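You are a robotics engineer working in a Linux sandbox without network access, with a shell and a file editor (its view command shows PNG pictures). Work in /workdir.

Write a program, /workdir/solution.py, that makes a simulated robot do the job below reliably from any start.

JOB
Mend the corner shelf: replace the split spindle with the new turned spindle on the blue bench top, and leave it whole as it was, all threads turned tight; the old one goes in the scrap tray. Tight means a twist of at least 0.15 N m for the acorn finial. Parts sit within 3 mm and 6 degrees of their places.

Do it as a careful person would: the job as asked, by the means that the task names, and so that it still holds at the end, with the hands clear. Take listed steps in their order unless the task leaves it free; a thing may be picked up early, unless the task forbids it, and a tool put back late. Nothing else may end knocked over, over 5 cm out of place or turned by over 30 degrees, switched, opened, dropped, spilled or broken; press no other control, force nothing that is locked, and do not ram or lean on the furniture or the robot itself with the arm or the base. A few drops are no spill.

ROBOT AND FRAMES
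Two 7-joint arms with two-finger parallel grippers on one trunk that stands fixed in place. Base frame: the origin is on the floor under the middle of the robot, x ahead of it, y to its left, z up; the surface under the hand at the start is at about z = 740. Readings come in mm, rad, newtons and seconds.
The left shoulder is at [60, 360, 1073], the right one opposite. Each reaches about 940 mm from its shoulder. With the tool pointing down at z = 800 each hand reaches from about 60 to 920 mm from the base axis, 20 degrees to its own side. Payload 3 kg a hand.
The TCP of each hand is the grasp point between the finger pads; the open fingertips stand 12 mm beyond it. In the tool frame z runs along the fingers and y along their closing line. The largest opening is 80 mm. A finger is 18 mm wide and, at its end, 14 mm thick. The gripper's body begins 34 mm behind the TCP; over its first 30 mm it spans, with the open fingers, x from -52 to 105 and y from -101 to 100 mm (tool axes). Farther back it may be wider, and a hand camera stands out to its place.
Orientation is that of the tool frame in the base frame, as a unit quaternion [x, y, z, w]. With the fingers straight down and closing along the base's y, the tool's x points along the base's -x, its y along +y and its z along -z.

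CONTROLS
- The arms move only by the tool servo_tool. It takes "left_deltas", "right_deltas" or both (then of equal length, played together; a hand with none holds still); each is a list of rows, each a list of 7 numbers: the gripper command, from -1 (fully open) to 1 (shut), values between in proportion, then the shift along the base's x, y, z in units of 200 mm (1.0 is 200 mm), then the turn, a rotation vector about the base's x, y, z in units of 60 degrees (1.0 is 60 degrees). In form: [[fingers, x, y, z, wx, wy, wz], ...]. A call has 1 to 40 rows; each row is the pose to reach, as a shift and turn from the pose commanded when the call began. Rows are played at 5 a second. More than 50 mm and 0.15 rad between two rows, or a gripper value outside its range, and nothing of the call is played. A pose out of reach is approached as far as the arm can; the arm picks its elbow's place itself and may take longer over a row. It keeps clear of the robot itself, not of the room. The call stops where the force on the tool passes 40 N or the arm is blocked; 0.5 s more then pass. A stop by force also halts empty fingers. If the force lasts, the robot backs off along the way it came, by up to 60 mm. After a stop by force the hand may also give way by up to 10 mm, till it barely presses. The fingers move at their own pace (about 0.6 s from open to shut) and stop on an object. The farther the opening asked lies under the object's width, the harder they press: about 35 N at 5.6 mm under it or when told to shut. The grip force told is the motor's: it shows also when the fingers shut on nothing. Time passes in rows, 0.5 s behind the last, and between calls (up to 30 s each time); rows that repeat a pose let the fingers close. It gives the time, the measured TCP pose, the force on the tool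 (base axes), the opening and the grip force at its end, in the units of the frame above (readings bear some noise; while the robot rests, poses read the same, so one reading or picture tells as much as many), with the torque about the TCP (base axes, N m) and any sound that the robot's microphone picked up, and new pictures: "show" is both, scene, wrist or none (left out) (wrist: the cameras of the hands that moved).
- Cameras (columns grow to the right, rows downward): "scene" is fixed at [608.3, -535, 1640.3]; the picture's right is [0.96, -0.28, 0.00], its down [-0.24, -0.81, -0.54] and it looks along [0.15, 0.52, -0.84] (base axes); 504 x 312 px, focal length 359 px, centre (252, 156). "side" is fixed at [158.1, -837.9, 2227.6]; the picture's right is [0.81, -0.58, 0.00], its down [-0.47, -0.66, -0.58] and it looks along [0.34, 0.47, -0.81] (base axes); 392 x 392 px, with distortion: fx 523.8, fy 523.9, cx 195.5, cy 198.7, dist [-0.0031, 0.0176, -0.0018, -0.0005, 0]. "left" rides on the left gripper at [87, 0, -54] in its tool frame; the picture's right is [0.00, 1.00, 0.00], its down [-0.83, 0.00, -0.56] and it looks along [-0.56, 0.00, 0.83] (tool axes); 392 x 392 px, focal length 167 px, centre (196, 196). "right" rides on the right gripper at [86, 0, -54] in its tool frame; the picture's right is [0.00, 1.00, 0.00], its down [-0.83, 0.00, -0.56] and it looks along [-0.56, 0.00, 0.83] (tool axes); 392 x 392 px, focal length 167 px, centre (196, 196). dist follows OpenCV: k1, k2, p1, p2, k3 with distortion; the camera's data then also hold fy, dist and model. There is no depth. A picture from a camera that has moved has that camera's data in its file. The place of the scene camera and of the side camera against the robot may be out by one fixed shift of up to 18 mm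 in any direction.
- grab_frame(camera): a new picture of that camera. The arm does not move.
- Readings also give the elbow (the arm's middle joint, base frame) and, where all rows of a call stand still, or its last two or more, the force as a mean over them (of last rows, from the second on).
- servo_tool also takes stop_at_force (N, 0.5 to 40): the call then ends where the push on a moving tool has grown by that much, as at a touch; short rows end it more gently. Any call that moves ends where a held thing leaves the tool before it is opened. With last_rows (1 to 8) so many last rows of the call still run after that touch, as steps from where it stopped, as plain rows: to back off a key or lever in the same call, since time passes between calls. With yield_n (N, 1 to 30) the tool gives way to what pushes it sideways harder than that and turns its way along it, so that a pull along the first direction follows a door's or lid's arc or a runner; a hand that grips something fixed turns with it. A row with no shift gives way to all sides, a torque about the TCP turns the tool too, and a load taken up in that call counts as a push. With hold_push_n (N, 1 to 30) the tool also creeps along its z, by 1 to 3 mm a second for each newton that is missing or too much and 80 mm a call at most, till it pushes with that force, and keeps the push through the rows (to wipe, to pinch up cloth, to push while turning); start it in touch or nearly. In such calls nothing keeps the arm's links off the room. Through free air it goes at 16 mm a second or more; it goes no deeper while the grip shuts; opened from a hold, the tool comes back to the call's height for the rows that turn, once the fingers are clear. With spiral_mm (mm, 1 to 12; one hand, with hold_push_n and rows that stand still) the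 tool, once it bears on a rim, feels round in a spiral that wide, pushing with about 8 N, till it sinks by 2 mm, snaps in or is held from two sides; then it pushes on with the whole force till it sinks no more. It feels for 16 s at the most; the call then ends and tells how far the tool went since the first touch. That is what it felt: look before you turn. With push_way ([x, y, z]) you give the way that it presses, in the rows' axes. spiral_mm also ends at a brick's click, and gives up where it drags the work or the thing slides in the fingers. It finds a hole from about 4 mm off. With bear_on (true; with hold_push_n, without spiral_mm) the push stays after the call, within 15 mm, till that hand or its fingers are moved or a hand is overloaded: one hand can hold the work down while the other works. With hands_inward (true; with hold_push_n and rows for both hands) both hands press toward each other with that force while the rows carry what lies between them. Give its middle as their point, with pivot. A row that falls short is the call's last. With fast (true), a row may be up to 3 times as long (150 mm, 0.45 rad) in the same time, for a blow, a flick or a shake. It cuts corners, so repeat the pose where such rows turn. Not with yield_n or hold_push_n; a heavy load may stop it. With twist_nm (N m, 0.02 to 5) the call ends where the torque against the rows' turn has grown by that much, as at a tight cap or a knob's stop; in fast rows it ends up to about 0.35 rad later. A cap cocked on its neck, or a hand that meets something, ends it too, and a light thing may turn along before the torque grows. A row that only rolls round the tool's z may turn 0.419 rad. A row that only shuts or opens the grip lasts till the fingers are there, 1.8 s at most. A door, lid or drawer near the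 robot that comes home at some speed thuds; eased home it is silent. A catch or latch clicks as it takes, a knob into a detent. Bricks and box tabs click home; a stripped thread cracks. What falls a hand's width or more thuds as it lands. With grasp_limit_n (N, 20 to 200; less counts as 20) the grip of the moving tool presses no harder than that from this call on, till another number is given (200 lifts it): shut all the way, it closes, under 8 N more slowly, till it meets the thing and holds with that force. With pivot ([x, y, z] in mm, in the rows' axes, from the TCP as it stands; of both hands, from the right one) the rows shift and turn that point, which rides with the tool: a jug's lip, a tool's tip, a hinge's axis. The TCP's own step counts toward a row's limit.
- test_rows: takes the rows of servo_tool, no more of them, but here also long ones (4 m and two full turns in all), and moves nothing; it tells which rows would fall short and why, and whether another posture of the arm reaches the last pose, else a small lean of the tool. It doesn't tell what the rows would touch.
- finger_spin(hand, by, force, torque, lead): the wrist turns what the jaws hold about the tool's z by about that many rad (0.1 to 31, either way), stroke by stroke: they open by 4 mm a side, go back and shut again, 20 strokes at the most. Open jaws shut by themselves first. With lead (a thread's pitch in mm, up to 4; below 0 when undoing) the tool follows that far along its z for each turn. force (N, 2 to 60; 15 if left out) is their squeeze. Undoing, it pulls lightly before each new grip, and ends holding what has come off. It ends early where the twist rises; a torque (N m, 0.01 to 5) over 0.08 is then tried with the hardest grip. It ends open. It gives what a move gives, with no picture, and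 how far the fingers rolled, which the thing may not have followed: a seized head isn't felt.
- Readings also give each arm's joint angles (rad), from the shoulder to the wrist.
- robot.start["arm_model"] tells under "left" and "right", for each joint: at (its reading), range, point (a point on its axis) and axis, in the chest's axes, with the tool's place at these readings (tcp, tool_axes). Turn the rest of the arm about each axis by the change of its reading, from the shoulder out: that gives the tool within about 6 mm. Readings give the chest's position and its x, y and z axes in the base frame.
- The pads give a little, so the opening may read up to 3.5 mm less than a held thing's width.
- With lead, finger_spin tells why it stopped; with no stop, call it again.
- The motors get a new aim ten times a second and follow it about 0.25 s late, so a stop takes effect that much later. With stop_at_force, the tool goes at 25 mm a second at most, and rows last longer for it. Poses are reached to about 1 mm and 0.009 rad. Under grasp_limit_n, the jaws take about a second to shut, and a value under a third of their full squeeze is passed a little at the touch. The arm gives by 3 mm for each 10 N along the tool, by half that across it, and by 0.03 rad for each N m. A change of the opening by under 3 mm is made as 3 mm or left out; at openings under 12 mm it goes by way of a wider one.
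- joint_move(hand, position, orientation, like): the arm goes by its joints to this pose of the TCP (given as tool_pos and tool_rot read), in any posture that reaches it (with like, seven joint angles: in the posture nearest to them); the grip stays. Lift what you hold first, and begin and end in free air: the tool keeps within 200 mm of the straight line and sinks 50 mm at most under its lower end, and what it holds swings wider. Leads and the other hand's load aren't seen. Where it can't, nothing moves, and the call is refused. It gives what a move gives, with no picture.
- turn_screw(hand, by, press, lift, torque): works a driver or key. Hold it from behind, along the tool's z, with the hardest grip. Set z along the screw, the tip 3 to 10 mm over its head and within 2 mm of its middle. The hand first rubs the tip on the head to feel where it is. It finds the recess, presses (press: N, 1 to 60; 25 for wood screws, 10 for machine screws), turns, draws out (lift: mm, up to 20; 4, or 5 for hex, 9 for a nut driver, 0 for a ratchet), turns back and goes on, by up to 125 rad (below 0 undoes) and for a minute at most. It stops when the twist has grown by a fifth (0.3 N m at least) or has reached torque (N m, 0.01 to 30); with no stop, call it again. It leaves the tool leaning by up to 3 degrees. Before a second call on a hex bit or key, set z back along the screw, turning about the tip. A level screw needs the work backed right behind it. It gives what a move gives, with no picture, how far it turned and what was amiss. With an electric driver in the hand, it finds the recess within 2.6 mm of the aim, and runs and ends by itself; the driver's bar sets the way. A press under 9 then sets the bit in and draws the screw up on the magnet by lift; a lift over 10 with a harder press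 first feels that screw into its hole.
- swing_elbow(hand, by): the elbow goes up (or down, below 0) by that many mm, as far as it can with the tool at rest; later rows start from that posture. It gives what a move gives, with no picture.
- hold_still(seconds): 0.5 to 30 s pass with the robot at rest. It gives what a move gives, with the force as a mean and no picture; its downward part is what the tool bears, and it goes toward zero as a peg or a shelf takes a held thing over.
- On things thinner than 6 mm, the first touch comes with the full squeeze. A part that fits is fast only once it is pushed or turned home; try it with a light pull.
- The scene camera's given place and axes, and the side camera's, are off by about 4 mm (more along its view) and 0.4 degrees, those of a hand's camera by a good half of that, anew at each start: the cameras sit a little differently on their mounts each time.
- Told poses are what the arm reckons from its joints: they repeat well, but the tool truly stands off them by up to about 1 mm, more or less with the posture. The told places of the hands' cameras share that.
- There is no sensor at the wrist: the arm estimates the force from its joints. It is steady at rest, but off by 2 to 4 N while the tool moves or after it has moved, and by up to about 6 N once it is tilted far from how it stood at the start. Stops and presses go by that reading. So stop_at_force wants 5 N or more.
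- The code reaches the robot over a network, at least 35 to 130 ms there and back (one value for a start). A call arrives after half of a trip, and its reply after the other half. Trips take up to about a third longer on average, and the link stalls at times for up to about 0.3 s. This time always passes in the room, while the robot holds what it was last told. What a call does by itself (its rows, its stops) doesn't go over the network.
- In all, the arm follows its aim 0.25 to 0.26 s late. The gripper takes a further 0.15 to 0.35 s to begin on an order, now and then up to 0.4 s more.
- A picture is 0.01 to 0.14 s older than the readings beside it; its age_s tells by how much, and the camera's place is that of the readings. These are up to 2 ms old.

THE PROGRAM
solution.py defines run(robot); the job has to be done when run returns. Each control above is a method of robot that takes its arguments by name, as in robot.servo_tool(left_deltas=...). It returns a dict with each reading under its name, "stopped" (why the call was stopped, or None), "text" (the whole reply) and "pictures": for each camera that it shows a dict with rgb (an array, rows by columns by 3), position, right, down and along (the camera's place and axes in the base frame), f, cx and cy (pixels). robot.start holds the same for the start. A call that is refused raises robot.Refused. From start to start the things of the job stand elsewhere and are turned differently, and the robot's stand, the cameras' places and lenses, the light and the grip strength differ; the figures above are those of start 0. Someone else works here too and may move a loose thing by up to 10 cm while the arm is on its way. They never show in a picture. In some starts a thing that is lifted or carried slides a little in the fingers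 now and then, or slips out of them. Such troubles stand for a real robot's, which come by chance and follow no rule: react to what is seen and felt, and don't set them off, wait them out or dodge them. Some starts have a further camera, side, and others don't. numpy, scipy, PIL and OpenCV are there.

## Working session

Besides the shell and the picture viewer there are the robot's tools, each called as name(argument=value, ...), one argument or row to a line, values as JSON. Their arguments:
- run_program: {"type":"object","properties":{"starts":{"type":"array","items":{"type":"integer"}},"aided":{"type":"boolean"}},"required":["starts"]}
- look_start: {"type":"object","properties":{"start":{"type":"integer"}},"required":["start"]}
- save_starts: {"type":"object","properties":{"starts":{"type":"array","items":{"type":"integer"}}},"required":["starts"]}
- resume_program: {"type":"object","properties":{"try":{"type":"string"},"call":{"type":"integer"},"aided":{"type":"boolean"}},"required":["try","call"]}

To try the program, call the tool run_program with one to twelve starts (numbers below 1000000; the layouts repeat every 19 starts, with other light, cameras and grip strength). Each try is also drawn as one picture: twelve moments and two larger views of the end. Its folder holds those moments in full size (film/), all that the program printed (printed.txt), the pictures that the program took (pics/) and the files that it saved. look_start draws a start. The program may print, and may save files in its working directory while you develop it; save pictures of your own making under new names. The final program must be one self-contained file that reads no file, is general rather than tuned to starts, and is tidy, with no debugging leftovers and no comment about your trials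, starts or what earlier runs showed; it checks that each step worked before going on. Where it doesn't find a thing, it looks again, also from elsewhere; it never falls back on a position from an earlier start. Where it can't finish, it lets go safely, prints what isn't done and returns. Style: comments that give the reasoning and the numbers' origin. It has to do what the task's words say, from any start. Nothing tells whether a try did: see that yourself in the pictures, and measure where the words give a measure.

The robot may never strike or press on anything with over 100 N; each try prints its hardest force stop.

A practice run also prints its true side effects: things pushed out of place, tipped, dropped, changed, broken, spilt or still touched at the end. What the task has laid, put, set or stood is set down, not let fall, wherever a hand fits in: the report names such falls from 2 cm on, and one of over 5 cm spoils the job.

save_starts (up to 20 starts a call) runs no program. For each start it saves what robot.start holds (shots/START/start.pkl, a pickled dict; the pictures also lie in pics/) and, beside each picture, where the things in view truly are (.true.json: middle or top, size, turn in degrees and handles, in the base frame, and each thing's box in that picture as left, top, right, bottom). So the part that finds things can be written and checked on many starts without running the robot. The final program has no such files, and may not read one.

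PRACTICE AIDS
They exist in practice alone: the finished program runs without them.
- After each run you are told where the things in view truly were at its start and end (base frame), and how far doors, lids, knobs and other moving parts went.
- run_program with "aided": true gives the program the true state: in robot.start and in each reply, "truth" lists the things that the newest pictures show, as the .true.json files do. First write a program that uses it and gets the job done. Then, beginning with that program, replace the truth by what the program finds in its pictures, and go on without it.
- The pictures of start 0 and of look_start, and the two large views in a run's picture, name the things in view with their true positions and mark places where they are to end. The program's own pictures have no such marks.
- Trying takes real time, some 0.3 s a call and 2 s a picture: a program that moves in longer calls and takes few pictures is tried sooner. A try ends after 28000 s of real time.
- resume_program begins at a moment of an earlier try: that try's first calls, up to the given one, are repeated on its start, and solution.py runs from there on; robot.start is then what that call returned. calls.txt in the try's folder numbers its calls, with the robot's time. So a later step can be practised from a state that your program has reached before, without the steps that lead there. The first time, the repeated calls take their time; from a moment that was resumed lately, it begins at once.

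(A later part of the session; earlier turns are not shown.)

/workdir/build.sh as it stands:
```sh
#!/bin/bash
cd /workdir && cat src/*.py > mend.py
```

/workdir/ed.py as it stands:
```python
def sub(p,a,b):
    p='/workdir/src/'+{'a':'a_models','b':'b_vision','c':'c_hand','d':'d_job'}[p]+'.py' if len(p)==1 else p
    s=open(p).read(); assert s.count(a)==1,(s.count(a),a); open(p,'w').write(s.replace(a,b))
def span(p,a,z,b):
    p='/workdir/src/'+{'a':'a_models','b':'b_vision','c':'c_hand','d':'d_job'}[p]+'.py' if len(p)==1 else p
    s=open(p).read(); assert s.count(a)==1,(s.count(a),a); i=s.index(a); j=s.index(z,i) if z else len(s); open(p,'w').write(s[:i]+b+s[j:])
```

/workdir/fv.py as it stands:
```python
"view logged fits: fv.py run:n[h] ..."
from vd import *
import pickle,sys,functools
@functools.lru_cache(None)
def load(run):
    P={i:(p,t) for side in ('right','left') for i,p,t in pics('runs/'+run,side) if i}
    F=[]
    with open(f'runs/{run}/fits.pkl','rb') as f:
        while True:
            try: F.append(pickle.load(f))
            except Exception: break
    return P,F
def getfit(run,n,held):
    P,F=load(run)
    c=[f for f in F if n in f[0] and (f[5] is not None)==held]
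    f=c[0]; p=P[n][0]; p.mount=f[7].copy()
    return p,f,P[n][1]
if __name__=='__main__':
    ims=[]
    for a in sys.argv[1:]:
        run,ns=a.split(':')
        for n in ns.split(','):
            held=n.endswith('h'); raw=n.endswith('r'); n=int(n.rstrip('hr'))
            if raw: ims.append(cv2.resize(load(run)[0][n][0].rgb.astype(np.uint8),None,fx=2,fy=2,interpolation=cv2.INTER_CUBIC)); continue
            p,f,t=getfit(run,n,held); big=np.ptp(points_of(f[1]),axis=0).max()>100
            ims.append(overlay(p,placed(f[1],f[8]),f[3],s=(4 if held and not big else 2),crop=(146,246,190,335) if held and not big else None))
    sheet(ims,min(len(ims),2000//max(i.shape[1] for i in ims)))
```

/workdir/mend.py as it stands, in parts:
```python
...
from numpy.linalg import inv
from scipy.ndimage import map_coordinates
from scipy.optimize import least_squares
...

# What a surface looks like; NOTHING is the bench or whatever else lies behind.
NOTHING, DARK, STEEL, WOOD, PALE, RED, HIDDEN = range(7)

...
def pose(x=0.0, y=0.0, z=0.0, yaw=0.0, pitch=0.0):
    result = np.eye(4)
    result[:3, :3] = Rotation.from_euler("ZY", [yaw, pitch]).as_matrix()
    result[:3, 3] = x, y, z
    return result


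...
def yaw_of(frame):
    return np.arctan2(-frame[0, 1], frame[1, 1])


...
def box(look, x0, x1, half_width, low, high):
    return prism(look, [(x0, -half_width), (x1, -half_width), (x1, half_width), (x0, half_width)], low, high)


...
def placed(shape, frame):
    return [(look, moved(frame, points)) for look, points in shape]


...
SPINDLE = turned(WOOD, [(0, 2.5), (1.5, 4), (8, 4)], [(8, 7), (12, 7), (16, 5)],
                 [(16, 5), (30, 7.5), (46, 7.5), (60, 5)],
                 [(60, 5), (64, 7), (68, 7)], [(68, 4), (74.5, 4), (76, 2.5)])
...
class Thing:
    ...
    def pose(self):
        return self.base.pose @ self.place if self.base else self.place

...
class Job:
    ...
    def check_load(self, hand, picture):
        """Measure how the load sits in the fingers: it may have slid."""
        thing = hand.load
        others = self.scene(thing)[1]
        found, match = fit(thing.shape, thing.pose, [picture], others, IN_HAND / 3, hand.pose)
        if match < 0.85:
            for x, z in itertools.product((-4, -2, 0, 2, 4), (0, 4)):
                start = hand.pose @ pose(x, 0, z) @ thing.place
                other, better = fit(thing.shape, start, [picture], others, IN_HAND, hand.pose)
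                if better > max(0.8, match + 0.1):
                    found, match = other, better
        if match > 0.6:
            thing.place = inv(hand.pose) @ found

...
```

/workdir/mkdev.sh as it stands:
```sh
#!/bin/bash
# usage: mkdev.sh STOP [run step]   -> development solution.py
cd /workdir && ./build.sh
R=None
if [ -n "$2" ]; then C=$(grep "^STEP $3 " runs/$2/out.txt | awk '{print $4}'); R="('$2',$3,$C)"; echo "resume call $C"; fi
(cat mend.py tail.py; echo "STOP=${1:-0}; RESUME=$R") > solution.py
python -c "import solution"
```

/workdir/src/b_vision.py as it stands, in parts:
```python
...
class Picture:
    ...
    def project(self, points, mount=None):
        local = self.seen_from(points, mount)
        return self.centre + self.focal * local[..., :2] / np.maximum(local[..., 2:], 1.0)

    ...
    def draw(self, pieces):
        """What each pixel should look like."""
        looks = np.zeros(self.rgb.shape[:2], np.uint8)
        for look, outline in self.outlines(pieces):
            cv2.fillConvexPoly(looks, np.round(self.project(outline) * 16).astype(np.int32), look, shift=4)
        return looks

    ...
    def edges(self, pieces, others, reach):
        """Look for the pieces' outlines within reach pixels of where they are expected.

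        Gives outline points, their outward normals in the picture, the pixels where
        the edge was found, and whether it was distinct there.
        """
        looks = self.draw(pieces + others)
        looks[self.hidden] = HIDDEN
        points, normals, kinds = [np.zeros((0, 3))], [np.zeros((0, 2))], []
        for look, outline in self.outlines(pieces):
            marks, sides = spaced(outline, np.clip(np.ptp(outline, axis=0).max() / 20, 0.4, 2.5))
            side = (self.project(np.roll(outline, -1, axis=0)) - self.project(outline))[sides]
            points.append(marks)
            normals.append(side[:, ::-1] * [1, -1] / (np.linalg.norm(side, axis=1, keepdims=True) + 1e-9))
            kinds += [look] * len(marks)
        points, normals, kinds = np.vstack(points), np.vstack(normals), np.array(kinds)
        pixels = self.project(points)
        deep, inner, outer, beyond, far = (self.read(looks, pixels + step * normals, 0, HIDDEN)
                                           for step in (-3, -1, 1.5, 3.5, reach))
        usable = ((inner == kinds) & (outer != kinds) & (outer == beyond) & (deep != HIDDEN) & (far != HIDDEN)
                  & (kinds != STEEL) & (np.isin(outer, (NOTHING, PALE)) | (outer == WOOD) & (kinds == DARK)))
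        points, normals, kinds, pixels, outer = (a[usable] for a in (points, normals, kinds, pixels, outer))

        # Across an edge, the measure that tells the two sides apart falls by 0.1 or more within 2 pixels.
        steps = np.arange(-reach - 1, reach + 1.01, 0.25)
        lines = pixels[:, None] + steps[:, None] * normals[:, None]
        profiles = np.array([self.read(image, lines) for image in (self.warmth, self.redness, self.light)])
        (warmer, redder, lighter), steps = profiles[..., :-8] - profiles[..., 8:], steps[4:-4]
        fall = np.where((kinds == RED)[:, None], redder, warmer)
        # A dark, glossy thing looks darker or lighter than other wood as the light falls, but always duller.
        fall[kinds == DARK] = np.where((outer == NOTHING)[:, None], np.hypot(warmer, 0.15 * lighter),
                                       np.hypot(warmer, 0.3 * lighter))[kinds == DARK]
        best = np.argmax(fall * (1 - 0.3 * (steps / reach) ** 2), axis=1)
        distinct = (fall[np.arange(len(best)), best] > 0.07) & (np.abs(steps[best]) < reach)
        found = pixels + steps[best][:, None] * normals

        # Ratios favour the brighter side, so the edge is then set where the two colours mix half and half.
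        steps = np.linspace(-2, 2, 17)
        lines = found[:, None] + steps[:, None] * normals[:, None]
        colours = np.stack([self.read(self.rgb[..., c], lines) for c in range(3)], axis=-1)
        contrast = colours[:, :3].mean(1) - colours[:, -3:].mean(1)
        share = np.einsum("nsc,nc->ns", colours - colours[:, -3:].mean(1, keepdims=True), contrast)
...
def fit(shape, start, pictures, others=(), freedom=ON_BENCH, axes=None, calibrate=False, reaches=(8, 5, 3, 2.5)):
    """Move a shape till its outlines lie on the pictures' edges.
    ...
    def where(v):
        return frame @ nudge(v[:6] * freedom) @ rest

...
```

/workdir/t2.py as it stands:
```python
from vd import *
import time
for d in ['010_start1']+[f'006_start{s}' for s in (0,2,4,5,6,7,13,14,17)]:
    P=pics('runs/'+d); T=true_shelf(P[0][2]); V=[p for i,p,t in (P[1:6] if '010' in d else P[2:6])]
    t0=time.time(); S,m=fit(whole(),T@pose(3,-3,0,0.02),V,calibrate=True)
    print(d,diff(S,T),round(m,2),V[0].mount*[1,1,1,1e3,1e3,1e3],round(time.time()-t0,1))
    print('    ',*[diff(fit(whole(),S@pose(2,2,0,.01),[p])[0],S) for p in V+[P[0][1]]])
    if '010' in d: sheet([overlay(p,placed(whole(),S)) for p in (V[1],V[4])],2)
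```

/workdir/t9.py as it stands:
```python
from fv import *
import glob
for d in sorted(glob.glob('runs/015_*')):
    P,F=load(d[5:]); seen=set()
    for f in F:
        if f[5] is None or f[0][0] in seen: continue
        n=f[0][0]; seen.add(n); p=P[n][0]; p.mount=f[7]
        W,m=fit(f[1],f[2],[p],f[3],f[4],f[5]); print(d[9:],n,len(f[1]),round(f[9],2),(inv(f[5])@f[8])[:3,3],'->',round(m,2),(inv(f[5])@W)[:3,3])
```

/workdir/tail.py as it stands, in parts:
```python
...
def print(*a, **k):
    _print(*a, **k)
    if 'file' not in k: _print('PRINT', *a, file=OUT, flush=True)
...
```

```bash
cd /workdir; python - <<'E'
from ed import *
sub('b',"        best = np.argmax(fall * (1 - 0.3 * (steps / reach) ** 2), axis=1)\n",'''        peaks = np.where(fall == maximum_filter1d(fall, 9), np.minimum(fall, 0.25), 0)
        best = np.argmax(peaks * (1 - 0.5 * (steps / reach) ** 2), axis=1)
''')
sub('a',"import map_coordinates","import map_coordinates, maximum_filter1d")
sub('d',"IN_HAND / 3, hand.pose)","IN_HAND / 3, hand.pose, reaches=(5, 4, 3, 2.5))")
E
./build.sh; python t9.py | awk -F'->' '{print $2}' | awk '{printf "%s ",$1}'; echo; python t4.py | cut -c1-110; python t2.py | grep -v '^ '; ./mkdev.sh 0 015_start1 8
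```

```text
0.82 0.85 0.86 0.91 0.95 0.83 0.97 1.0 0.89 0.98 0.96 0.98 1.0 0.98 0.96 0.84 1.0 0.97 0.94 0.95 1.0 1.0 1.0 0.23 1.0 0.98 0.99 0.95 0.97 
 0 | [-2. -2. -0.] 0.91 B [-2. -0.] 0.77| [-6. -3.  0.] 0.89 T [-5. -4.] 0 0.79 3.0
 1 | [-2.  1. -0.] 0.94 B [-4.  3.] 0.86| [-1. -1. -0.] 0.96 T [0. 3.] -0 0.66 3.2
 2 | [ 6.  2. -0.] 0.91 B [5. 2.] 0.76| [ 2. -4.  0.] 0.99 T [ 5. -0.] -0 0.69 3.1
 3 | [ 8. -3.  1.] 0.64 B [3. 2.] 0.74| [-1.  1. -1.] 0.76 T [3. 2.] -0 0.37 3.2
 4 | [-1. -1. -0.] 0.92 B [-1. -1.] 0.77| [ 5. -9.  1.] 0.69 T [4. 0.] 0 0.76 3.2
 5 | [ 3. -1.  1.] 0.79 B [2. 1.] 0.72| [-5.  0. -0.] 0.96 T [-1.  4.] 0 0.63 2.8
 6 | [ 1. -1.  0.] 0.86 B [-0.  1.] 0.71| [1. 2. 0.] 0.99 T [3. 6.] 0 0.70 3.2
 7 | [ 2. -3.  0.] 0.96 B [ 3. -2.] 0.74| [ 4. -6. -0.] 0.87 T [765. 135.] 85 0.73 3.1
 8 | [0. 1. 0.] 0.74 B [-0. -3.] 0.71| [-3. -7. -0.] 0.87 T [ 3. -1.] 0 0.54 3.2
 9 | [-1. -2. -0.] 0.84 B [-2. -0.] 0.80| [ 0. -1. -0.] 0.98 T [ 2. -0.] -0 0.46 3.2
10 | [-2.  0. -0.] 0.97 B [ 0. -3.] 0.83| [-0.  3.  1.] 0.98 T [810.  55.] 37 0.66 3.0
11 | [ 2. -0. -1.] 0.61 B [1. 1.] 0.78| [-39.  45.  90.] 0.81 T [-1. -2.] -1 0.88 2.8
12 | [-3.  3.  0.] 0.99 B [-5.  3.] 0.72| [ 1. -0.  0.] 0.93 T [ 2. -1.] 0 0.49 3.0
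13 | [-1. -1. -0.] 0.88 B [-1.  1.] 0.78| [ 3.  4. -0.] 0.82 T [ 1. -1.] -0 0.54 3.2
14 | [ 2. -4. -0.] 0.94 B [ 1. -2.] 0.69| [ 4. -2. -0.] 0.97 T [-1.  2.] 0 0.62 3.0
15 | [-1.  0.  0.] 0.96 B [-2.  1.] 0.78| [ 0. -3.  0.] 0.97 T [ 3. -1.] -0 0.47 3.3
16 | [-4.  2. -0.] 0.60 B [-1.  1.] 0.77| [-2.  1.  0.] 0.89 T [-1.  0.] 0 0.67 3.2
17 | [-2. -1. -0.] 0.98 B [-5.  1.] 0.82| [-0. -1. -0.] 0.96 T [650. 116.] 84 0.80 3.3
18 | [ 3. -0. -0.] 0.92 B [2. 2.] 0.80| [ 2. -3. -0.] 0.96 T [-2. -1.] 1 0.65 3.1
010_start1 [-0.85  1.63 -0.01] 0.97 [ 0.3   0.07  2.    4.1   0.43 -0.46] 0.8
006_start0 [ 0.25  0.65 -0.  ] 0.93 [-1.65 -2.56  2.44 -0.74  1.95  2.12] 0.7
006_start2 [0.87 0.9  0.17] 0.95 [ 1.31  2.01  2.62 -2.23 -1.51 -1.32] 0.8
006_start4 [-0.91  0.6  -0.11] 0.98 [-1.59 -0.85  0.7  -1.58  0.76  1.32] 0.8
006_start5 [ 0.68 -0.9   0.04] 0.97 [ 1.34  0.93  3.89  2.54 -0.86 -1.07] 0.7
006_start6 [-0.53  0.54 -0.03] 0.96 [ 0.22 -1.02  3.53 -2.27 -1.72 -0.84] 0.8
006_start7 [-0.54  0.34  0.29] 0.95 [-0.19  2.15  2.36  0.7  -2.24 -1.23] 0.7
006_start13 [-0.62  0.27  0.17] 0.98 [ 0.25 -0.38  4.16 -0.54  0.28  0.29] 0.7
006_start14 [-0.76 -1.13 -0.16] 0.94 [-1.61  2.45  3.12  2.97 -0.44  0.64] 0.7
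006_start17 [-1.03 -1.03  0.03] 0.97 [ 2.7  -1.64  3.52  3.08 -0.55 -0.13] 0.7
resume call 141
```

resume_program(
  try="015_start1",
  call=141,
  aided=true,
)

```text
start 1: the program ran to its end; ended at 789 s after 182 calls; force stops 0; side effects: none; picture: runs/016_start1/film.png
truly, at the start (base frame, mm): galleried corner shelf middle [561.0, -96.0, 793.0], turned 111.0 degrees; turned spindle middle [674.0, -108.0, 790.0], turned 111.0 degrees; turned spindle middle [615.0, -360.0, 789.0], turned -90.0 degrees; turned spindle middle [638.0, -16.0, 790.0], turned 111.0 degrees; turned spindle middle [646.0, -172.0, 790.0], turned 111.0 degrees; turned spindle middle [600.0, -190.0, 790.0], turned 111.0 degrees; turned spindle middle [554.0, -207.0, 790.0], turned 111.0 degrees; lower gallery rail middle [656.0, -60.0, 829.0], turned 111.0 degrees; upper gallery rail middle [598.0, -190.0, 829.0], turned -159.0 degrees; acorn finial middle [692.0, -154.0, 857.0], turned 111.0 degrees; acorn finial middle [620.0, 30.0, 857.0], turned 111.0 degrees; acorn finial middle [508.0, -225.0, 857.0], turned 111.0 degrees; split spindle middle [656.0, -62.0, 790.0], turned 111.0 degrees; scrap tray top [615.0, 230.0, 744.0], turned -90.0 degrees; scrap tray middle [615.0, 230.0, 757.0], turned -90.0 degrees
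truly, at the end (base frame, mm): galleried corner shelf middle [556.0, -95.0, 793.0], turned 111.0 degrees; turned spindle middle [668.0, -108.0, 790.0], turned 111.0 degrees; turned spindle middle [651.0, -62.0, 790.0], turned -20.0 degrees; turned spindle middle [634.0, -16.0, 790.0], turned 111.0 degrees; turned spindle middle [640.0, -171.0, 790.0], turned 111.0 degrees; turned spindle middle [594.0, -189.0, 790.0], turned 111.0 degrees; turned spindle middle [548.0, -207.0, 790.0], turned 110.0 degrees; lower gallery rail middle [650.0, -60.0, 829.0], turned 111.0 degrees; upper gallery rail middle [593.0, -190.0, 829.0], turned -159.0 degrees; acorn finial middle [686.0, -154.0, 857.0], turned -57.0 degrees; acorn finial middle [616.0, 30.0, 857.0], turned -30.0 degrees; acorn finial middle [502.0, -224.0, 857.0], turned -135.0 degrees; split spindle middle [611.0, 231.0, 752.0], turned 90.0 degrees; scrap tray top [616.0, 230.0, 744.0], turned -90.0 degrees
The shelf is mended.
```

```bash
cd /workdir; grep -E 'STEP|fit|inhand|stop|spiral|torque' runs/016_start1/out.txt | sed "s/; the commanded.*//; s/q7.* F/F/; s/array//; s/'tilt',//; s/(right hand): the force on the tool changed by as much as was asked//" | cut -c1-220
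```

```text
STEP 8 call 141 real 0: put the split spindle in the tray
  fit@4  shelf 0.88 [ 688.06 -147.99  740.    112.16] err [-1.12  1.76  0.4 ] 
  fit@6  shelf 0.85 [ 688.13 -147.9   740.    112.16] err [-1.06  1.84  0.4 ] 
   .148 362s r 10 [650.8, -56.8, 807.4] F [-0.5, 1.6, -1.9] w 36.7 0.1 {'stop_at_force': 6} 
  inhand@10 split spindle [ 2.   0.9 17.2] tilt 1
  fit@10 held spindle 0.0 [ 0.39  0.   55.6 ] err (([-1.04,  1.97, -0.4 ]),  0.5, 1) 
  fit@10 held spindle 0.0 [-3.61  0.   55.6 ] err (([-4.5 ,  3.97, -0.39]),  0.5, 1) 
  fit@10 held spindle 0.0 [-3.61  0.   59.6 ] err (([-4.51,  3.97, -4.39]),  0.5, 1) 
  fit@10 held spindle 0.0 [-1.61  0.   55.6 ] err (([-2.77,  2.97, -0.4 ]),  0.5, 1) 
  fit@10 held spindle 0.0 [-1.61  0.   59.6 ] err (([-2.78,  2.97, -4.4 ]),  0.5, 1) 
  fit@10 held spindle 0.0 [ 0.39  0.   55.6 ] err (([-1.04,  1.97, -0.4 ]),  0.5, 1) 
  fit@10 held spindle 0.0 [ 0.39  0.   59.6 ] err (([-1.05,  1.97, -4.4 ]),  0.5, 1) 
  fit@10 held spindle 0.0 [ 2.39  0.   55.6 ] err (([ 0.69,  0.97, -0.41]),  0.5, 1) 
  fit@10 held spindle 0.0 [ 2.39  0.   59.6 ] err (([ 0.69,  0.97, -4.4 ]),  0.5, 1) 
  fit@10 held spindle 0.0 [ 4.39  0.   55.6 ] err (([ 2.43, -0.03, -0.41]),  0.5, 1) 
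  fit@10 held spindle 0.0 [ 4.39  0.   59.6 ] err (([ 2.42, -0.03, -4.41]),  0.5, 1) 
  inhand@13 split spindle [ 2.2  0.2 17.2] tilt 35
  fit@13  tray 0.87 [612.79 231.2  740.    90.34] err (([-2.21,  1.2 ,  0.  ]),  0.0, 0) 
  fit@13 held spindle 0.0 [ 0.39  0.   55.6 ] err (([-1.51,  0.47, -1.52]),  35.1, 35) 
  fit@13 held spindle 0.0 [-3.61  0.   55.6 ] err (([-4.8 ,  0.46, -3.8 ]),  35.1, 35) 
  fit@13 held spindle 0.0 [-3.61  0.   59.6 ] err (([-2.52,  0.45, -7.09]),  35.1, 35) 
  fit@13 held spindle 0.0 [-1.61  0.   55.6 ] err (([-3.15,  0.47, -2.66]),  35.1, 35) 
  fit@13 held spindle 1.0 [-3.2  -0.86 56.39] err (([-3.89,  1.32, -4.14]),  34.9, 35) 
  fit@13 held spindle 0.0 [ 0.39  0.   55.6 ] err (([-1.51,  0.47, -1.52]),  35.1, 35) 
  fit@13 held spindle 0.9 [-2.15 -0.89 55.74] err (([-3.22,  1.36, -2.88]),  34.6, 35) 
  fit@13 held spindle 0.0 [ 2.39  0.   55.6 ] err (([ 0.14,  0.47, -0.38]),  35.1, 35) 
  fit@13 held spindle 0.95 [-0.66 -0.96 55.13] err (([-2.31,  1.43, -1.51]),  34.5, 35) 
  fit@13 held spindle 0.0 [ 4.39  0.   55.6 ] err (([1.78, 0.47, 0.76]),  35.1, 35) 
  fit@13 held spindle 1.0 [ 0.93 -1.04 54.52] err (([-1.34,  1.51, -0.1 ]),  34.5, 35) 
  inhand@15 split spindle [ 1.9  0.8 18.3] tilt 36
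  fit@15  tray 0.83 [613.51 231.45 740.    90.2 ] err (([-1.49,  1.45,  0.  ]),  0.0, 0) 
  fit@15 held spindle 0.85 [-2.86 -0.68 57.25] err (([-3.47,  1.71, -3.67]),  35.4, 36) 
   .158 376s r 8 [597.6, 231.6, 774.8] F [-0.7, -1.4, 2.2] w 13.7 19.9 {'grasp_limit_n': 20, 'stop_at_force': 15} 
  inhand@18 split spindle [ 6.2  0.7 16.3] tilt 60
STEP 9 call 163 real 19: fit the new spindle
  fit@25  block 0.68 [ 614.05 -358.74  740.    -93.95] err (([-0.95,  1.26,  0.  ]),  0.0, 0) 
  fit@29  block 0.68 [ 614.14 -358.57  740.    -94.27] err (([-0.86,  1.43,  0.  ]),  0.0, 0) 
  fit@31  block 0.66 [ 613.87 -358.7   740.    -94.68] err (([-1.13,  1.3 ,  0.  ]),  0.0, 0) 
   .173 400s r 10 [613.8, -358.0, 807.6] F [1.6, 0.6, -1.4] w 36.7 0.0 {'stop_at_force': 6} 
  inhand@38 turned spindle [-0.5 -0.3 18. ] tilt 0
  fit@38 held spindle 0.8 [-0.61  0.59 56.52] err (([-0.25,  1.02, -0.52]),  0.9, 0) 
  fit@38 held spindle 0.78 [ 0.23  0.56 55.64] err (([0.66, 0.98, 0.34]),  1.7, 0) 
  fit@38 held spindle 0.87 [-2.78  0.64 59.42] err (([ 2.34,  1.05, -3.4 ]),  0.3, 0) 
  fit@38 held spindle 0.79 [ 0.52  0.53 55.17] err (([-0.05,  0.95,  0.82]),  1.1, 0) 
  fit@38 held spindle 0.87 [-2.57  0.65 59.05] err (([ 1.82,  1.07, -3.03]),  0.8, 0) 
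  fit@38 held spindle 0.87 [-2.    0.62 58.1 ] err (([ 0.37,  1.04, -2.11]),  2.1, 0) 
  fit@38 held spindle 0.87 [-2.38  0.64 58.71] err (([ 1.25,  1.06, -2.7 ]),  1.3, 0) 
  fit@38 held spindle 0.86 [-1.69  0.62 57.63] err (([-0.36,  1.05, -1.66]),  2.7, 0) 
  fit@38 held spindle 0.87 [-2.13  0.62 58.28] err (([ 0.58,  1.04, -2.28]),  2.0, 0) 
  fit@38 held spindle 0.87 [-1.51  0.67 57.36] err (([-0.76,  1.1 , -1.4 ]),  3.1, 0) 
  fit@38 held spindle 0.87 [-1.83  0.61 57.81] err (([-0.09,  1.04, -1.83]),  2.5, 0) 
  inhand@41 turned spindle [-0.5 -0.5 18.4] tilt 1
  fit@41  shelf 0.97 [ 688.07 -148.93  740.    111.83] err [-0.99  1.28  0.11] 
  fit@41 held spindle 0.99 [-1.69  0.64 56.2 ] err (([-0.94,  1.06,  0.19]),  0.3, 1) 
  inhand@43 turned spindle [-0.1 -0.5 18.4] tilt 1
  fit@43  shelf 0.79 [ 688.53 -148.81  740.    112.  ] err [-0.64  1.16  0.27] 
  fit@43 held spindle 0.98 [-2.5   0.58 56.33] err (([-0.67,  1.84,  0.04]),  0.4, 1) 
   .186 418s r 8 [652.2, -57.9, 808.4] F [0.3, 0.5, 0.5] w 13.7 33.6 {'stop_at_force': 6} stopped in row 8 
STEP 10 call 187 real 41: fit the lower rail
  fit@50  rail 0.96 [ 448.59 -350.32  740.    120.21] err (([-0.41,  1.41,  0.  ]),  0.0, 0) 
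  fit@52  rail 0.96 [ 448.67 -350.27  740.    120.19] err (([-0.34,  1.46,  0.  ]),  0.0, 0) 
   .194 430s r 10 [451.7, -355.4, 753.8] F [-0.4, 2.1, -1.4] w 45.7 0.1 {'stop_at_force': 6} 
  inhand@57 lower gallery rail [-6.2  0.5  5.2] tilt 0
  fit@57 held rail 0.92 [-5.92  0.05 13.37] err (([-0.49,  1.68,  0.82]),  0.1, 0) 
  inhand@60 lower gallery rail [-6.4  0.6  4.6] tilt 0
  fit@60  shelf 0.96 [ 687.86 -148.61  740.    111.87] err [-1.15  1.57  0.11] 
  fit@60 held rail 0.93 [-5.84  0.23 13.73] err (([-0.18,  1.39, -0.14]),  0.2, 0) 
   .204 445s r 15 [653.9, -61.7, 834.0] F [-0.5, 1.6, 2.8] w 23.8 32.8 {'stop_at_force': 6} 
STEP 11 call 205 real 64: fit the upper rail
  fit@68  rail 0.99 [ 399.81   75.33  740.   -119.85] err (([-1.19,  1.6 ,  0.  ]),  0.0, 0) 
  fit@70  rail 0.98 [ 399.83   75.37  740.   -119.87] err (([-1.17,  1.64,  0.  ]),  0.0, 0) 
   .212 458s r 10 [402.5, 80.6, 754.0] F [-1.8, 1.6, -0.4] w 45.7 0.1 {'stop_at_force': 6} 
  inhand@77 upper gallery rail [-8.2  0.1  5.3] tilt 0
  fit@77 held rail 0.99 [-5.7  -1.32 13.15] err (([-0.96,  1.26,  1.17]),  0.5, 0) 
  inhand@80 upper gallery rail [-8.2  0.5  5.2] tilt 0
  fit@80  shelf 1.0 [ 687.96 -147.04  740.    112.14] err [-1.06  2.62  0.29] 
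  fit@80 held rail 0.99 [-6.57 -1.69 12.93] err (([-1.09,  1.93,  1.32]),  0.2, 0) 
   .225 474s r 14 [603.6, -183.7, 851.5] F [0.1, 1.7, -1.2] w 23.8 33.5 {'stop_at_force': 6} stopped in row 8 
   .226 477s r 9 [604.2, -183.6, 834.0] F [-0.6, 1.7, -1.5] w 23.8 33.3 {'stop_at_force': 6} stopped in row 9 
STEP 12 call 227 real 92: screw the first finial tight
  fit@90  acorn 0.87 [424.93 -74.39 740.     1.98] err (([-1.07,  1.61,  0.  ]),  0.0, 0) 
  fit@92  acorn 0.96 [424.83 -74.52 740.     6.3 ] err (([-1.17,  1.48,  0.  ]),  0.0, 0) 
   .234 487s r 10 [425.0, -75.0, 759.5] F [-0.6, 0.3, 1.6] w 46.1 0.0 {'stop_at_force': 6} 
  inhand@99 acorn finial [0.1 0.8 0.1] tilt 0
  fit@99 held acorn 0.98 [ 0.89 -1.18 18.33] err (([-0.76,  1.89,  0.77]),  0.5, 0) 
  inhand@102 acorn finial [-0.   0.2 -0.2] tilt 0
  fit@102  shelf 0.93 [ 687.78 -147.66  740.    112.29] err [-1.62  1.78  0.37] 
  fit@102 held acorn 0.98 [ 0.91 -1.13 18.32] err (([-0.12,  1.57,  0.48]),  0.3, 0) 
   .248 504s r 8 [505.3, -223.6, 862.7] F [-0.7, 0.1, -0.5] w 24.8 33.1 {'stop_at_force': 6} stopped in row 8 
   .256 575s r 0 [505.6, -224.1, 856.2] F [-0.4, -0.1, -0.8] w 38.5 0.1 {'by': 12, 'force': 15, 'torque': 0.26, 'lead': 1} fingers rolled: 5.48 | strokes: 4 | stopped: the twist at the wrist rose to the torque asked for
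STEP 13 call 257 real 172: screw the corner finial tight
  fit@120  acorn 0.96 [451.15   0.55 740.    -1.33] err (([-0.85,  1.55,  0.  ]),  0.0, 0) 
  fit@122  acorn 1.0 [451.46   0.27 740.    -4.32] err (([-0.54,  1.27,  0.  ]),  0.0, 0) 
   .264 585s r 10 [451.4, -0.4, 760.0] F [-1.8, 2.2, -0.8] w 47.5 0.0 {'stop_at_force': 6} 
  inhand@129 acorn finial [ 1.6  0.6 -0.8] tilt 0
  fit@129 held acorn 1.0 [ 0.41 -0.22 18.13] err (([0.05, 1.6 , 0.07]),  0.2, 0) 
  inhand@132 acorn finial [ 0.2  0.7 -0. ] tilt 1
  fit@132  shelf 0.98 [ 687.29 -149.3   740.    111.98] err [-1.19  1.56  0.31] 
  fit@132 held acorn 0.98 [ 1.27 -0.98 18.13] err (([-0.44,  1.79,  0.87]),  1.0, 1) 
  inhand@134 acorn finial [ 0.9  0.6 -1. ] tilt 1
  fit@134  shelf 0.99 [ 687.42 -149.23  740.    111.97] err [-1.05  1.64  0.3 ] 
  fit@134 held acorn 1.0 [ 1.68 -0.77 17.94] err (([-0.53,  1.37,  0.06]),  1.2, 1) 
   .280 606s r 8 [686.7, -151.9, 862.7] F [0.4, 2.6, -0.9] w 24.8 32.8 {'stop_at_force': 6} stopped in row 8 
   .288 678s r 0 [686.8, -152.3, 856.6] F [0.3, 2.1, -0.7] w 39.2 0.1 {'by': 12, 'force': 15, 'torque': 0.26, 'lead': 1} fingers rolled: 5.48 | strokes: 4 | stopped: the twist at the wrist rose to the torque asked for
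STEP 14 call 289 real 254: screw the third finial tight
  fit@152  acorn 0.98 [ 375.08 -149.67  740.     -0.91] err (([-0.92,  1.33,  0.  ]),  0.0, 0) 
  fit@154  acorn 1.0 [ 374.95 -149.88  740.     -0.84] err (([-1.05,  1.12,  0.  ]),  0.0, 0) 
   .296 689s r 10 [375.1, -150.1, 759.6] F [0.1, -0.8, -1.3] w 47.2 0.0 {'stop_at_force': 6} 
  inhand@161 acorn finial [ 0.8  0.  -0.1] tilt 0
  fit@161 held acorn 1.0 [ 0.31  0.15 19.  ] err (([-0.26,  0.59, -0.1 ]),  0.1, 0) 
  inhand@164 acorn finial [-0.2  1.1  0.5] tilt 1
  fit@164  shelf 0.95 [ 686.18 -150.47  740.    110.94] err [-0.52  2.57 -0.03] 
  fit@164 held acorn 1.0 [ 1.28 -0.62 18.97] err (([-0.58,  1.99,  0.53]),  1.0, 1) 
  inhand@166 acorn finial [0.1 0.9 0.5] tilt 0
  fit@166  shelf 0.93 [ 686.46 -150.61  740.    110.98] err [-0.26  2.37  0.01] 
  fit@166 held acorn 0.94 [ 1.94 -1.09 18.95] err (([-0.63,  2.36,  0.54]),  0.8, 0) 
   .312 710s r 9 [616.1, 31.3, 863.4] F [-2.0, -0.7, 1.5] w 24.5 33.0 {'stop_at_force': 6} 
   .320 781s r 0 [616.0, 30.4, 855.7] F [-0.7, 0.1, -1.9] w 38.5 0.1 {'by': 12, 'force': 15, 'torque': 0.26, 'lead': 1} fingers rolled: 5.48 | strokes: 4 | stopped: the twist at the wrist rose to the torque asked for
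STEP 15 call 321 real 338: slide the shelf back
STEP 16 call 321 real 338: clear the hands away
```

View /workdir/runs/016_start1/film.png

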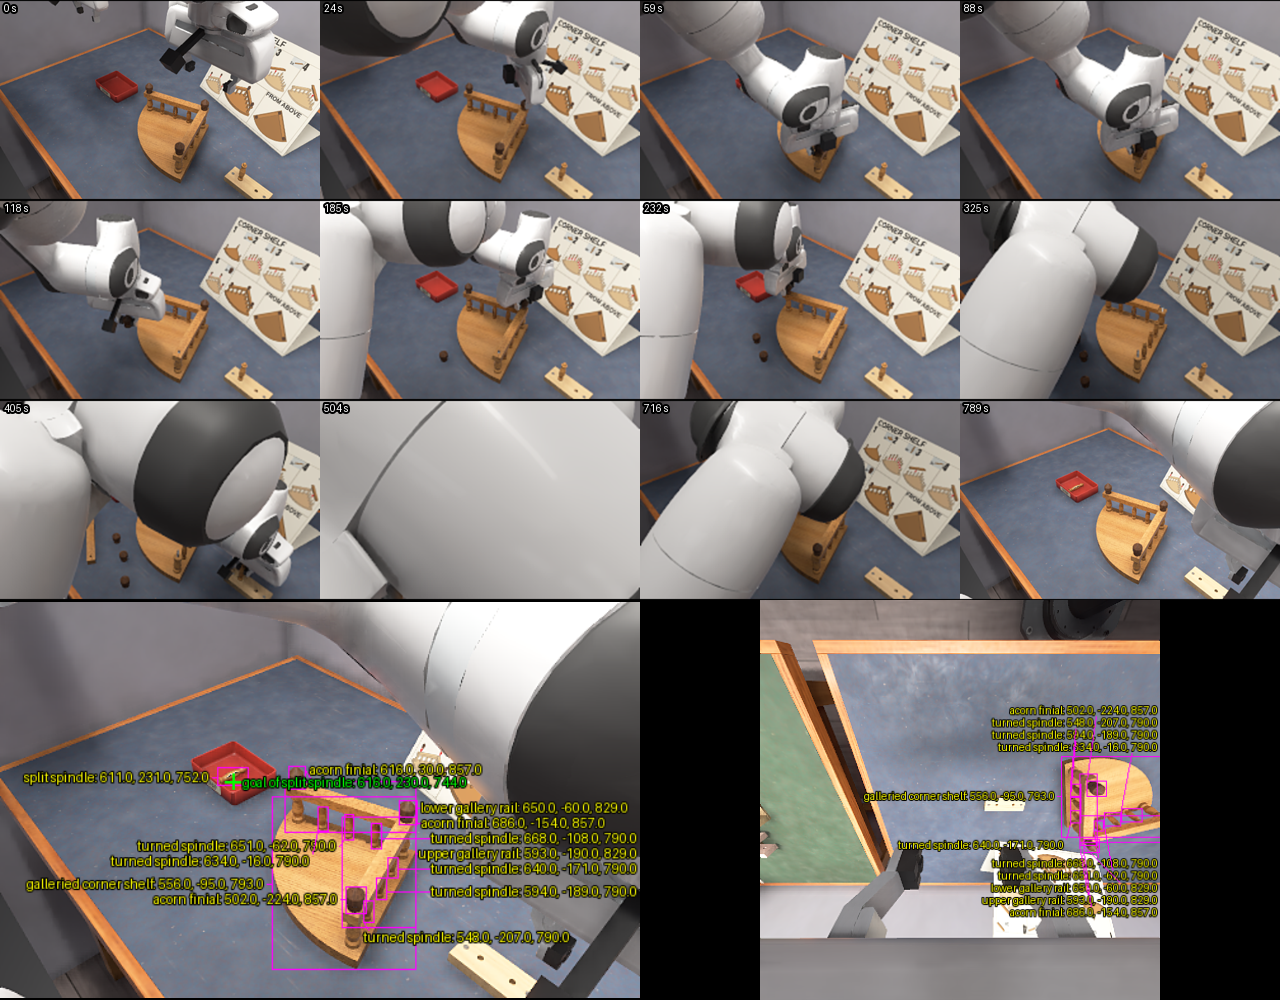

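```bash
cd /workdir; python fv.py 016_start1:31,18r,22r,43
```

```text
(no output)
```

View /workdir/pics/m1.png

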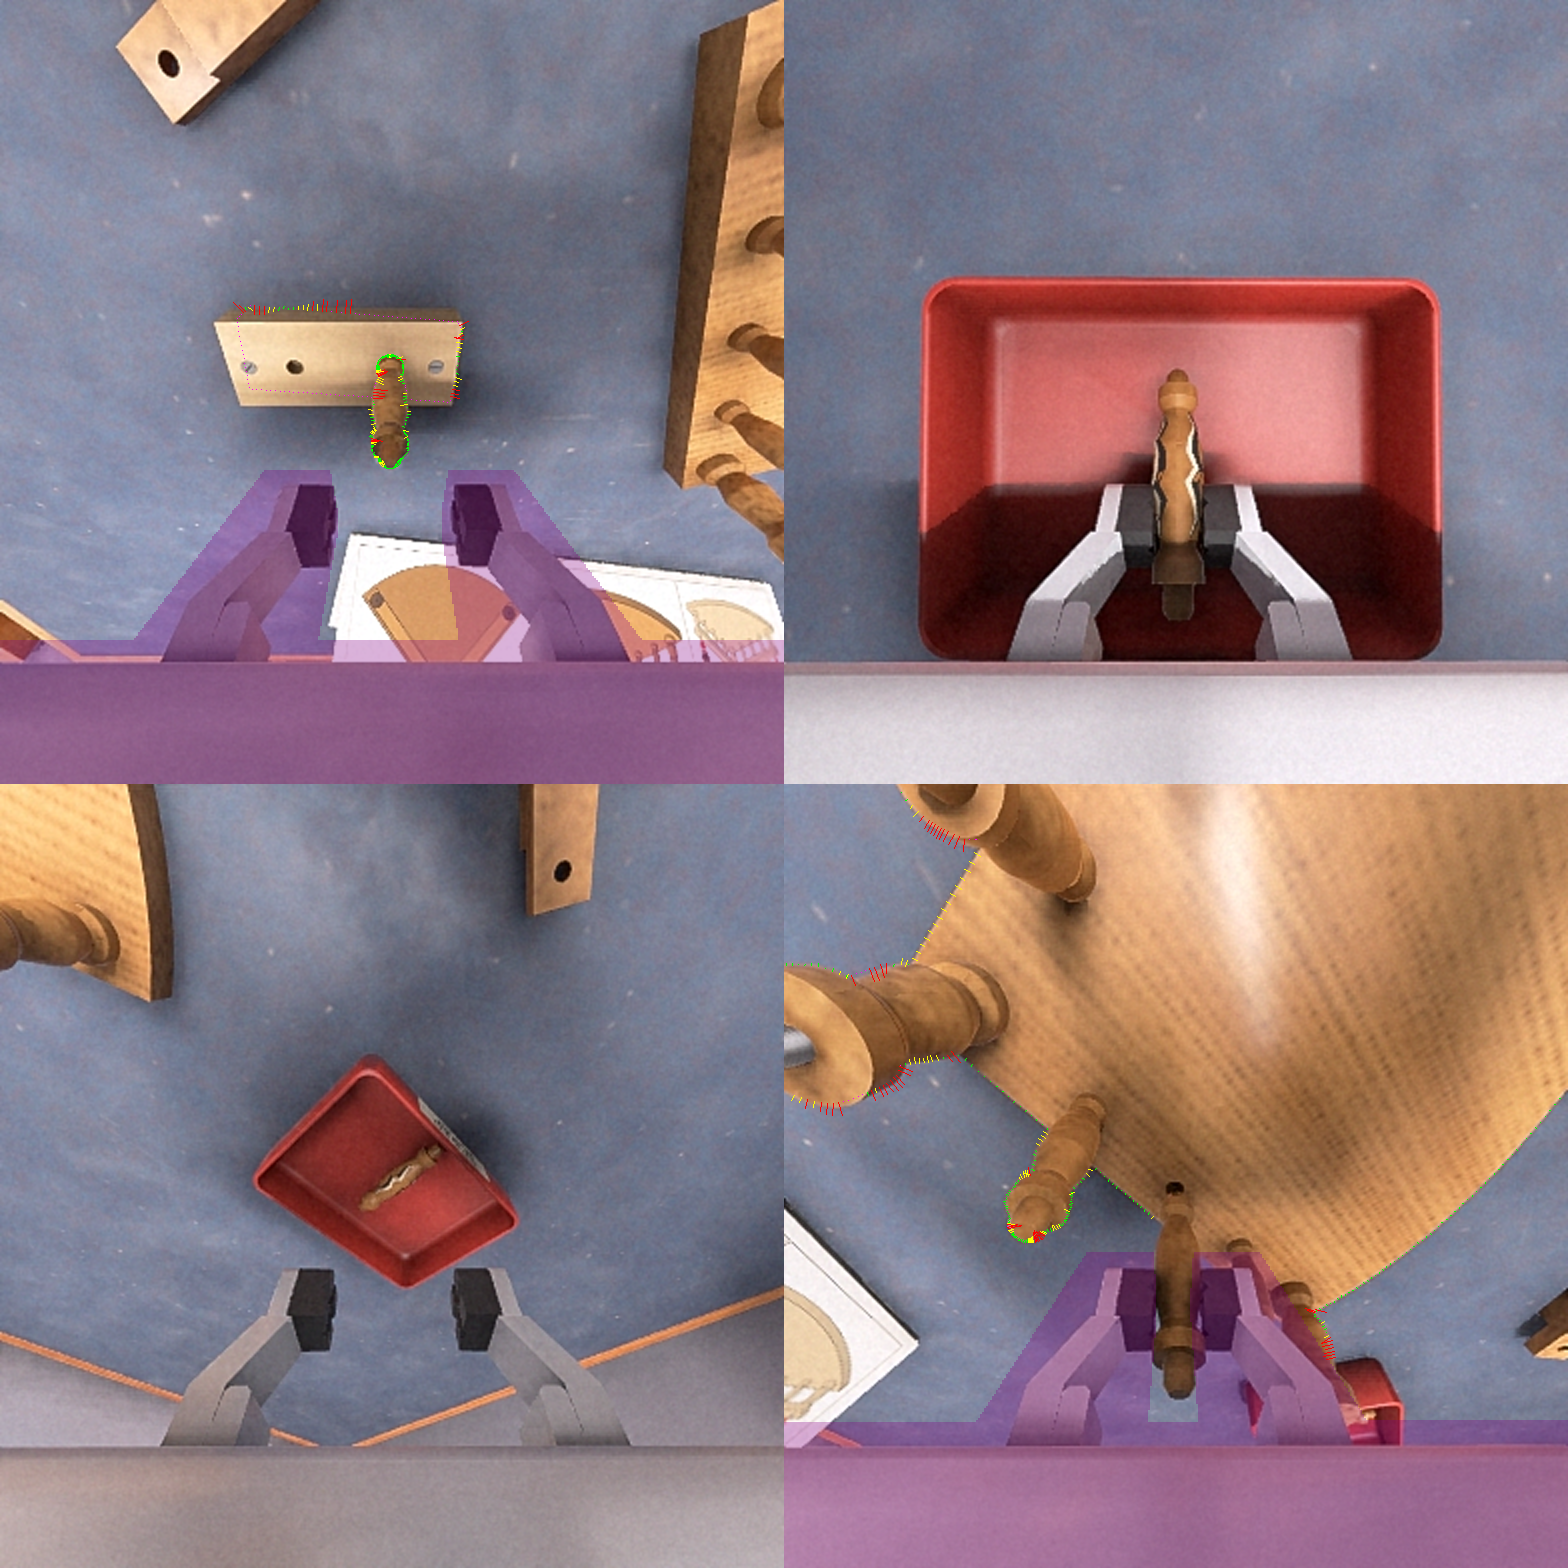

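```bash
cd /workdir; python - <<'E'
from ed import *
sub('a',"""NOTHING is the bench or whatever else lies behind.
NOTHING, DARK, STEEL, WOOD, PALE, RED, HIDDEN = range(7)""","""NOTHING is the bench, OTHER any thing but the one looked for.
NOTHING, DARK, STEEL, WOOD, PALE, RED, OTHER, HIDDEN = range(8)""")
sub('b',"looks = self.draw(pieces + others)","looks = self.draw(pieces + [(max(look, OTHER), points) for look, points in others])")
sub('b',"""& (kinds != STEEL) & (np.isin(outer, (NOTHING, PALE)) | (outer == WOOD) & (kinds == DARK)))""","""& (kinds != STEEL) & (np.isin(outer, (NOTHING, PALE, OTHER)) | (outer == WOOD) & (kinds == DARK)))""")
span('b',"        fall = np.where((kinds == RED)[:, None]","        peaks = np.where",'''        # Against another thing, either side may be the lighter or the warmer one.
        fall = np.select([test[:, None] for test in (outer != NOTHING, kinds == DARK, kinds == RED)],
                         [np.sqrt(warmer ** 2 + redder ** 2 + (0.3 * lighter) ** 2), np.hypot(warmer, 0.15 * lighter),
                          redder], warmer)
''')
E
./build.sh; cat > t10.py <<'E'
from fv import *
import itertools
V=[getfit('016_start1',n,False) for n in (25,31)]
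res=[]
for x0,x1,w,h in itertools.product((-35,),(85,),(21,22,23),(17,18,19,20,21)):
    sh=[box(PALE,x0,x1,w,0,h)]+placed(SPINDLE,pose(z=11))
    W,m=fit(sh,pose(614,-358.7,740,-np.pi/2),[v[0] for v in V],V[0][1][3])
    e=[]
    for v in V:
        P,N,F,D=v[0].edges(placed(sh[:1],W),placed(sh[1:],W),2.5); e+=list(((v[0].project(P)-F)*N).sum(1)[D])
    res.append((round(np.mean(np.abs(e)),3),round(m,2),x0,x1,w,h,W[:2,3],np.degrees(yaw_of(W)).round(1)))
for r in sorted(res,key=lambda r:r[0])[:5]: print(*r)
E
python t10.py; sed -i "s/runs\/015_\*/runs\/01[56]_*/" t9.py; python t9.py | cut -c1-90
```

```text
0.638 0.8 -35 85 23 18 [ 613.78 -358.72] -90.7
0.638 0.81 -35 85 23 19 [ 613.83 -358.68] -90.7
0.696 0.74 -35 85 21 19 [ 613.94 -358.72] -92.4
0.732 0.74 -35 85 21 18 [ 613.94 -358.73] -92.5
0.734 0.76 -35 85 22 19 [ 613.89 -358.69] -91.6
start0 77 2 0.8 [-1.27 -0.11 21.91] -> 0.82 [-1.31 -0.01 21.89]
start0 81 2 0.88 [ 0.04  0.54 19.18] -> 0.91 [-0.03  0.52 19.21]
start0 105 2 0.8 [-1.22  0.05 23.09] -> 0.86 [-1.21  0.12 23.09]
start0 109 2 0.61 [-0.38  0.24 20.8 ] -> 0.92 [-0.28  0.24 20.59]
start0 130 2 0.98 [ 0.27  0.12 20.04] -> 0.95 [ 0.46  0.25 19.86]
start0 133 2 0.59 [ 0.82  0.43 18.71] -> 0.91 [ 1.02  0.39 18.21]
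start0 145 4 0.88 [-7.25  0.   13.6 ] -> 0.84 [-7.34  0.09 13.08]
start0 148 4 1.0 [-7.36  0.34 13.1 ] -> 1.0 [-7.44  0.4  12.82]
start0 159 4 0.51 [-6.98  0.79 14.09] -> 0.74 [-7.08  0.82 13.99]
start1 47 2 1.0 [-0.06 -0.97 19.64] -> 0.98 [-0.14 -0.96 19.69]
start1 51 2 1.0 [ 0.92  0.48 19.83] -> 0.96 [ 0.94  0.4  19.76]
start1 75 2 0.98 [ 0.77 -1.28 20.16] -> 0.98 [ 0.73 -1.32 20.18]
start1 79 2 1.0 [ 1.94 -0.01 20.69] -> 1.0 [ 2.1   0.02 20.51]
start1 101 2 1.0 [ 0.63 -0.95 19.86] -> 0.98 [ 0.68 -0.95 19.79]
start1 104 2 1.0 [ 1.17  0.37 19.76] -> 0.96 [ 1.36  0.29 19.55]
start1 118 4 0.82 [-6.97  0.67 13.92] -> 0.83 [-6.98  0.73 13.92]
start1 121 4 0.67 [-7.43  0.56 13.88] -> 1.0 [-7.45  0.61 13.97]
start1 135 4 0.97 [-6.27  0.1  14.38] -> 0.88 [-6.27  0.01 14.39]
start1 138 4 0.87 [-6.92  0.06 13.97] -> 0.92 [-6.89  0.05 14.05]
start5 60 2 1.0 [ 0.36  0.81 19.63] -> 0.95 [ 0.18  0.87 19.7 ]
start5 64 2 0.96 [-0.1   0.05 19.18] -> 1.0 [-0.26  0.04 19.19]
start5 86 2 1.0 [-0.14  0.88 19.7 ] -> 1.0 [-0.14  0.85 19.69]
start5 90 2 1.0 [-0.39 -0.09 19.82] -> 1.0 [-0.43 -0.13 19.83]
start5 114 2 1.0 [-0.02  0.39 20.04] -> 0.23 [ 0.05  0.46 27.05]
start5 117 2 1.0 [-0.23 -0.13 20.1 ] -> 1.0 [-0.3  -0.14 20.16]
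start5 131 4 1.0 [-6.39 -0.64 13.99] -> 0.87 [-6.38 -0.69 14.05]
start5 134 4 0.88 [-5.88 -1.03 15.03] -> 0.99 [-5.99 -1.04 14.41]
start5 148 4 1.0 [-5.96  0.61 13.19] -> 0.83 [-5.93  0.53 13.62]
start5 153 4 0.86 [-6.02  0.21 13.09] -> 0.97 [-6.01  0.21 12.9 ]
start1 10 5 0.0 [ 0.39  0.   55.6 ] -> 0.69 [ 1.56 -0.38 54.13]
start1 13 5 0.0 [ 0.39  0.   55.6 ] -> 0.86 [ 0.05 -0.72 54.99]
start1 15 5 0.85 [-2.86 -0.68 57.25] -> 0.81 [-0.25 -0.6  56.88]
start1 38 5 0.8 [-0.61  0.59 56.52] -> 0.88 [-1.76  0.55 57.86]
start1 41 5 0.99 [-1.69  0.64 56.2 ] -> 0.99 [-1.68  0.66 56.19]
start1 43 5 0.98 [-2.5   0.58 56.33] -> 0.73 [-1.76  0.6  56.34]
start1 57 4 0.92 [-5.92  0.05 13.37] -> 0.93 [-5.9   0.15 13.6 ]
start1 60 4 0.93 [-5.84  0.23 13.73] -> 0.78 [-5.83  0.24 13.87]
start1 77 4 0.99 [-5.7  -1.32 13.15] -> 0.99 [-5.67 -1.23 13.34]
start1 80 4 0.99 [-6.57 -1.69 12.93] -> 0.86 [-6.5  -1.59 13.37]
start1 99 2 0.98 [ 0.89 -1.18 18.33] -> 0.98 [ 0.91 -1.18 18.29]
start1 102 2 0.98 [ 0.91 -1.13 18.32] -> 0.96 [ 0.93 -1.12 18.32]
start1 129 2 1.0 [ 0.41 -0.22 18.13] -> 1.0 [ 0.42 -0.22 18.11]
start1 132 2 0.98 [ 1.27 -0.98 18.13] -> 0.96 [ 1.33 -0.95 18.07]
start1 134 2 1.0 [ 1.68 -0.77 17.94] -> 1.0 [ 1.7  -0.74 17.94]
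start1 161 2 1.0 [ 0.31  0.15 19.  ] -> 1.0 [ 0.31  0.13 18.97]
start1 164 2 1.0 [ 1.28 -0.62 18.97] -> 1.0 [ 1.36 -0.68 18.89]
start1 166 2 0.94 [ 1.94 -1.09 18.95] -> 0.94 [ 2.03 -1.11 18.9 ]
```

```bash
cd /workdir; sed -i 's/product((-35,),(85,),(21,22,23),(17,18,19,20,21))/product((-35,-36,-37.5),(85,86,87.5),(23,24,25,26),(16,18,19,20))/' t10.py; python t10.py; python fv.py 015_start5:114h,117h 015_start0:159h 016_start1:10h,43h
```

```text
0.265 0.97 -35 85 25 19 [ 614.19 -358.69] -89.6
0.332 0.97 -35 85 25 18 [ 614.23 -358.75] -89.4
0.362 0.96 -36 85 25 18 [ 614.24 -358.86] -89.4
0.377 0.84 -36 86 24 16 [ 613.83 -358.83] -89.8
0.393 0.96 -36 85 25 19 [ 614.17 -358.8 ] -89.5
```

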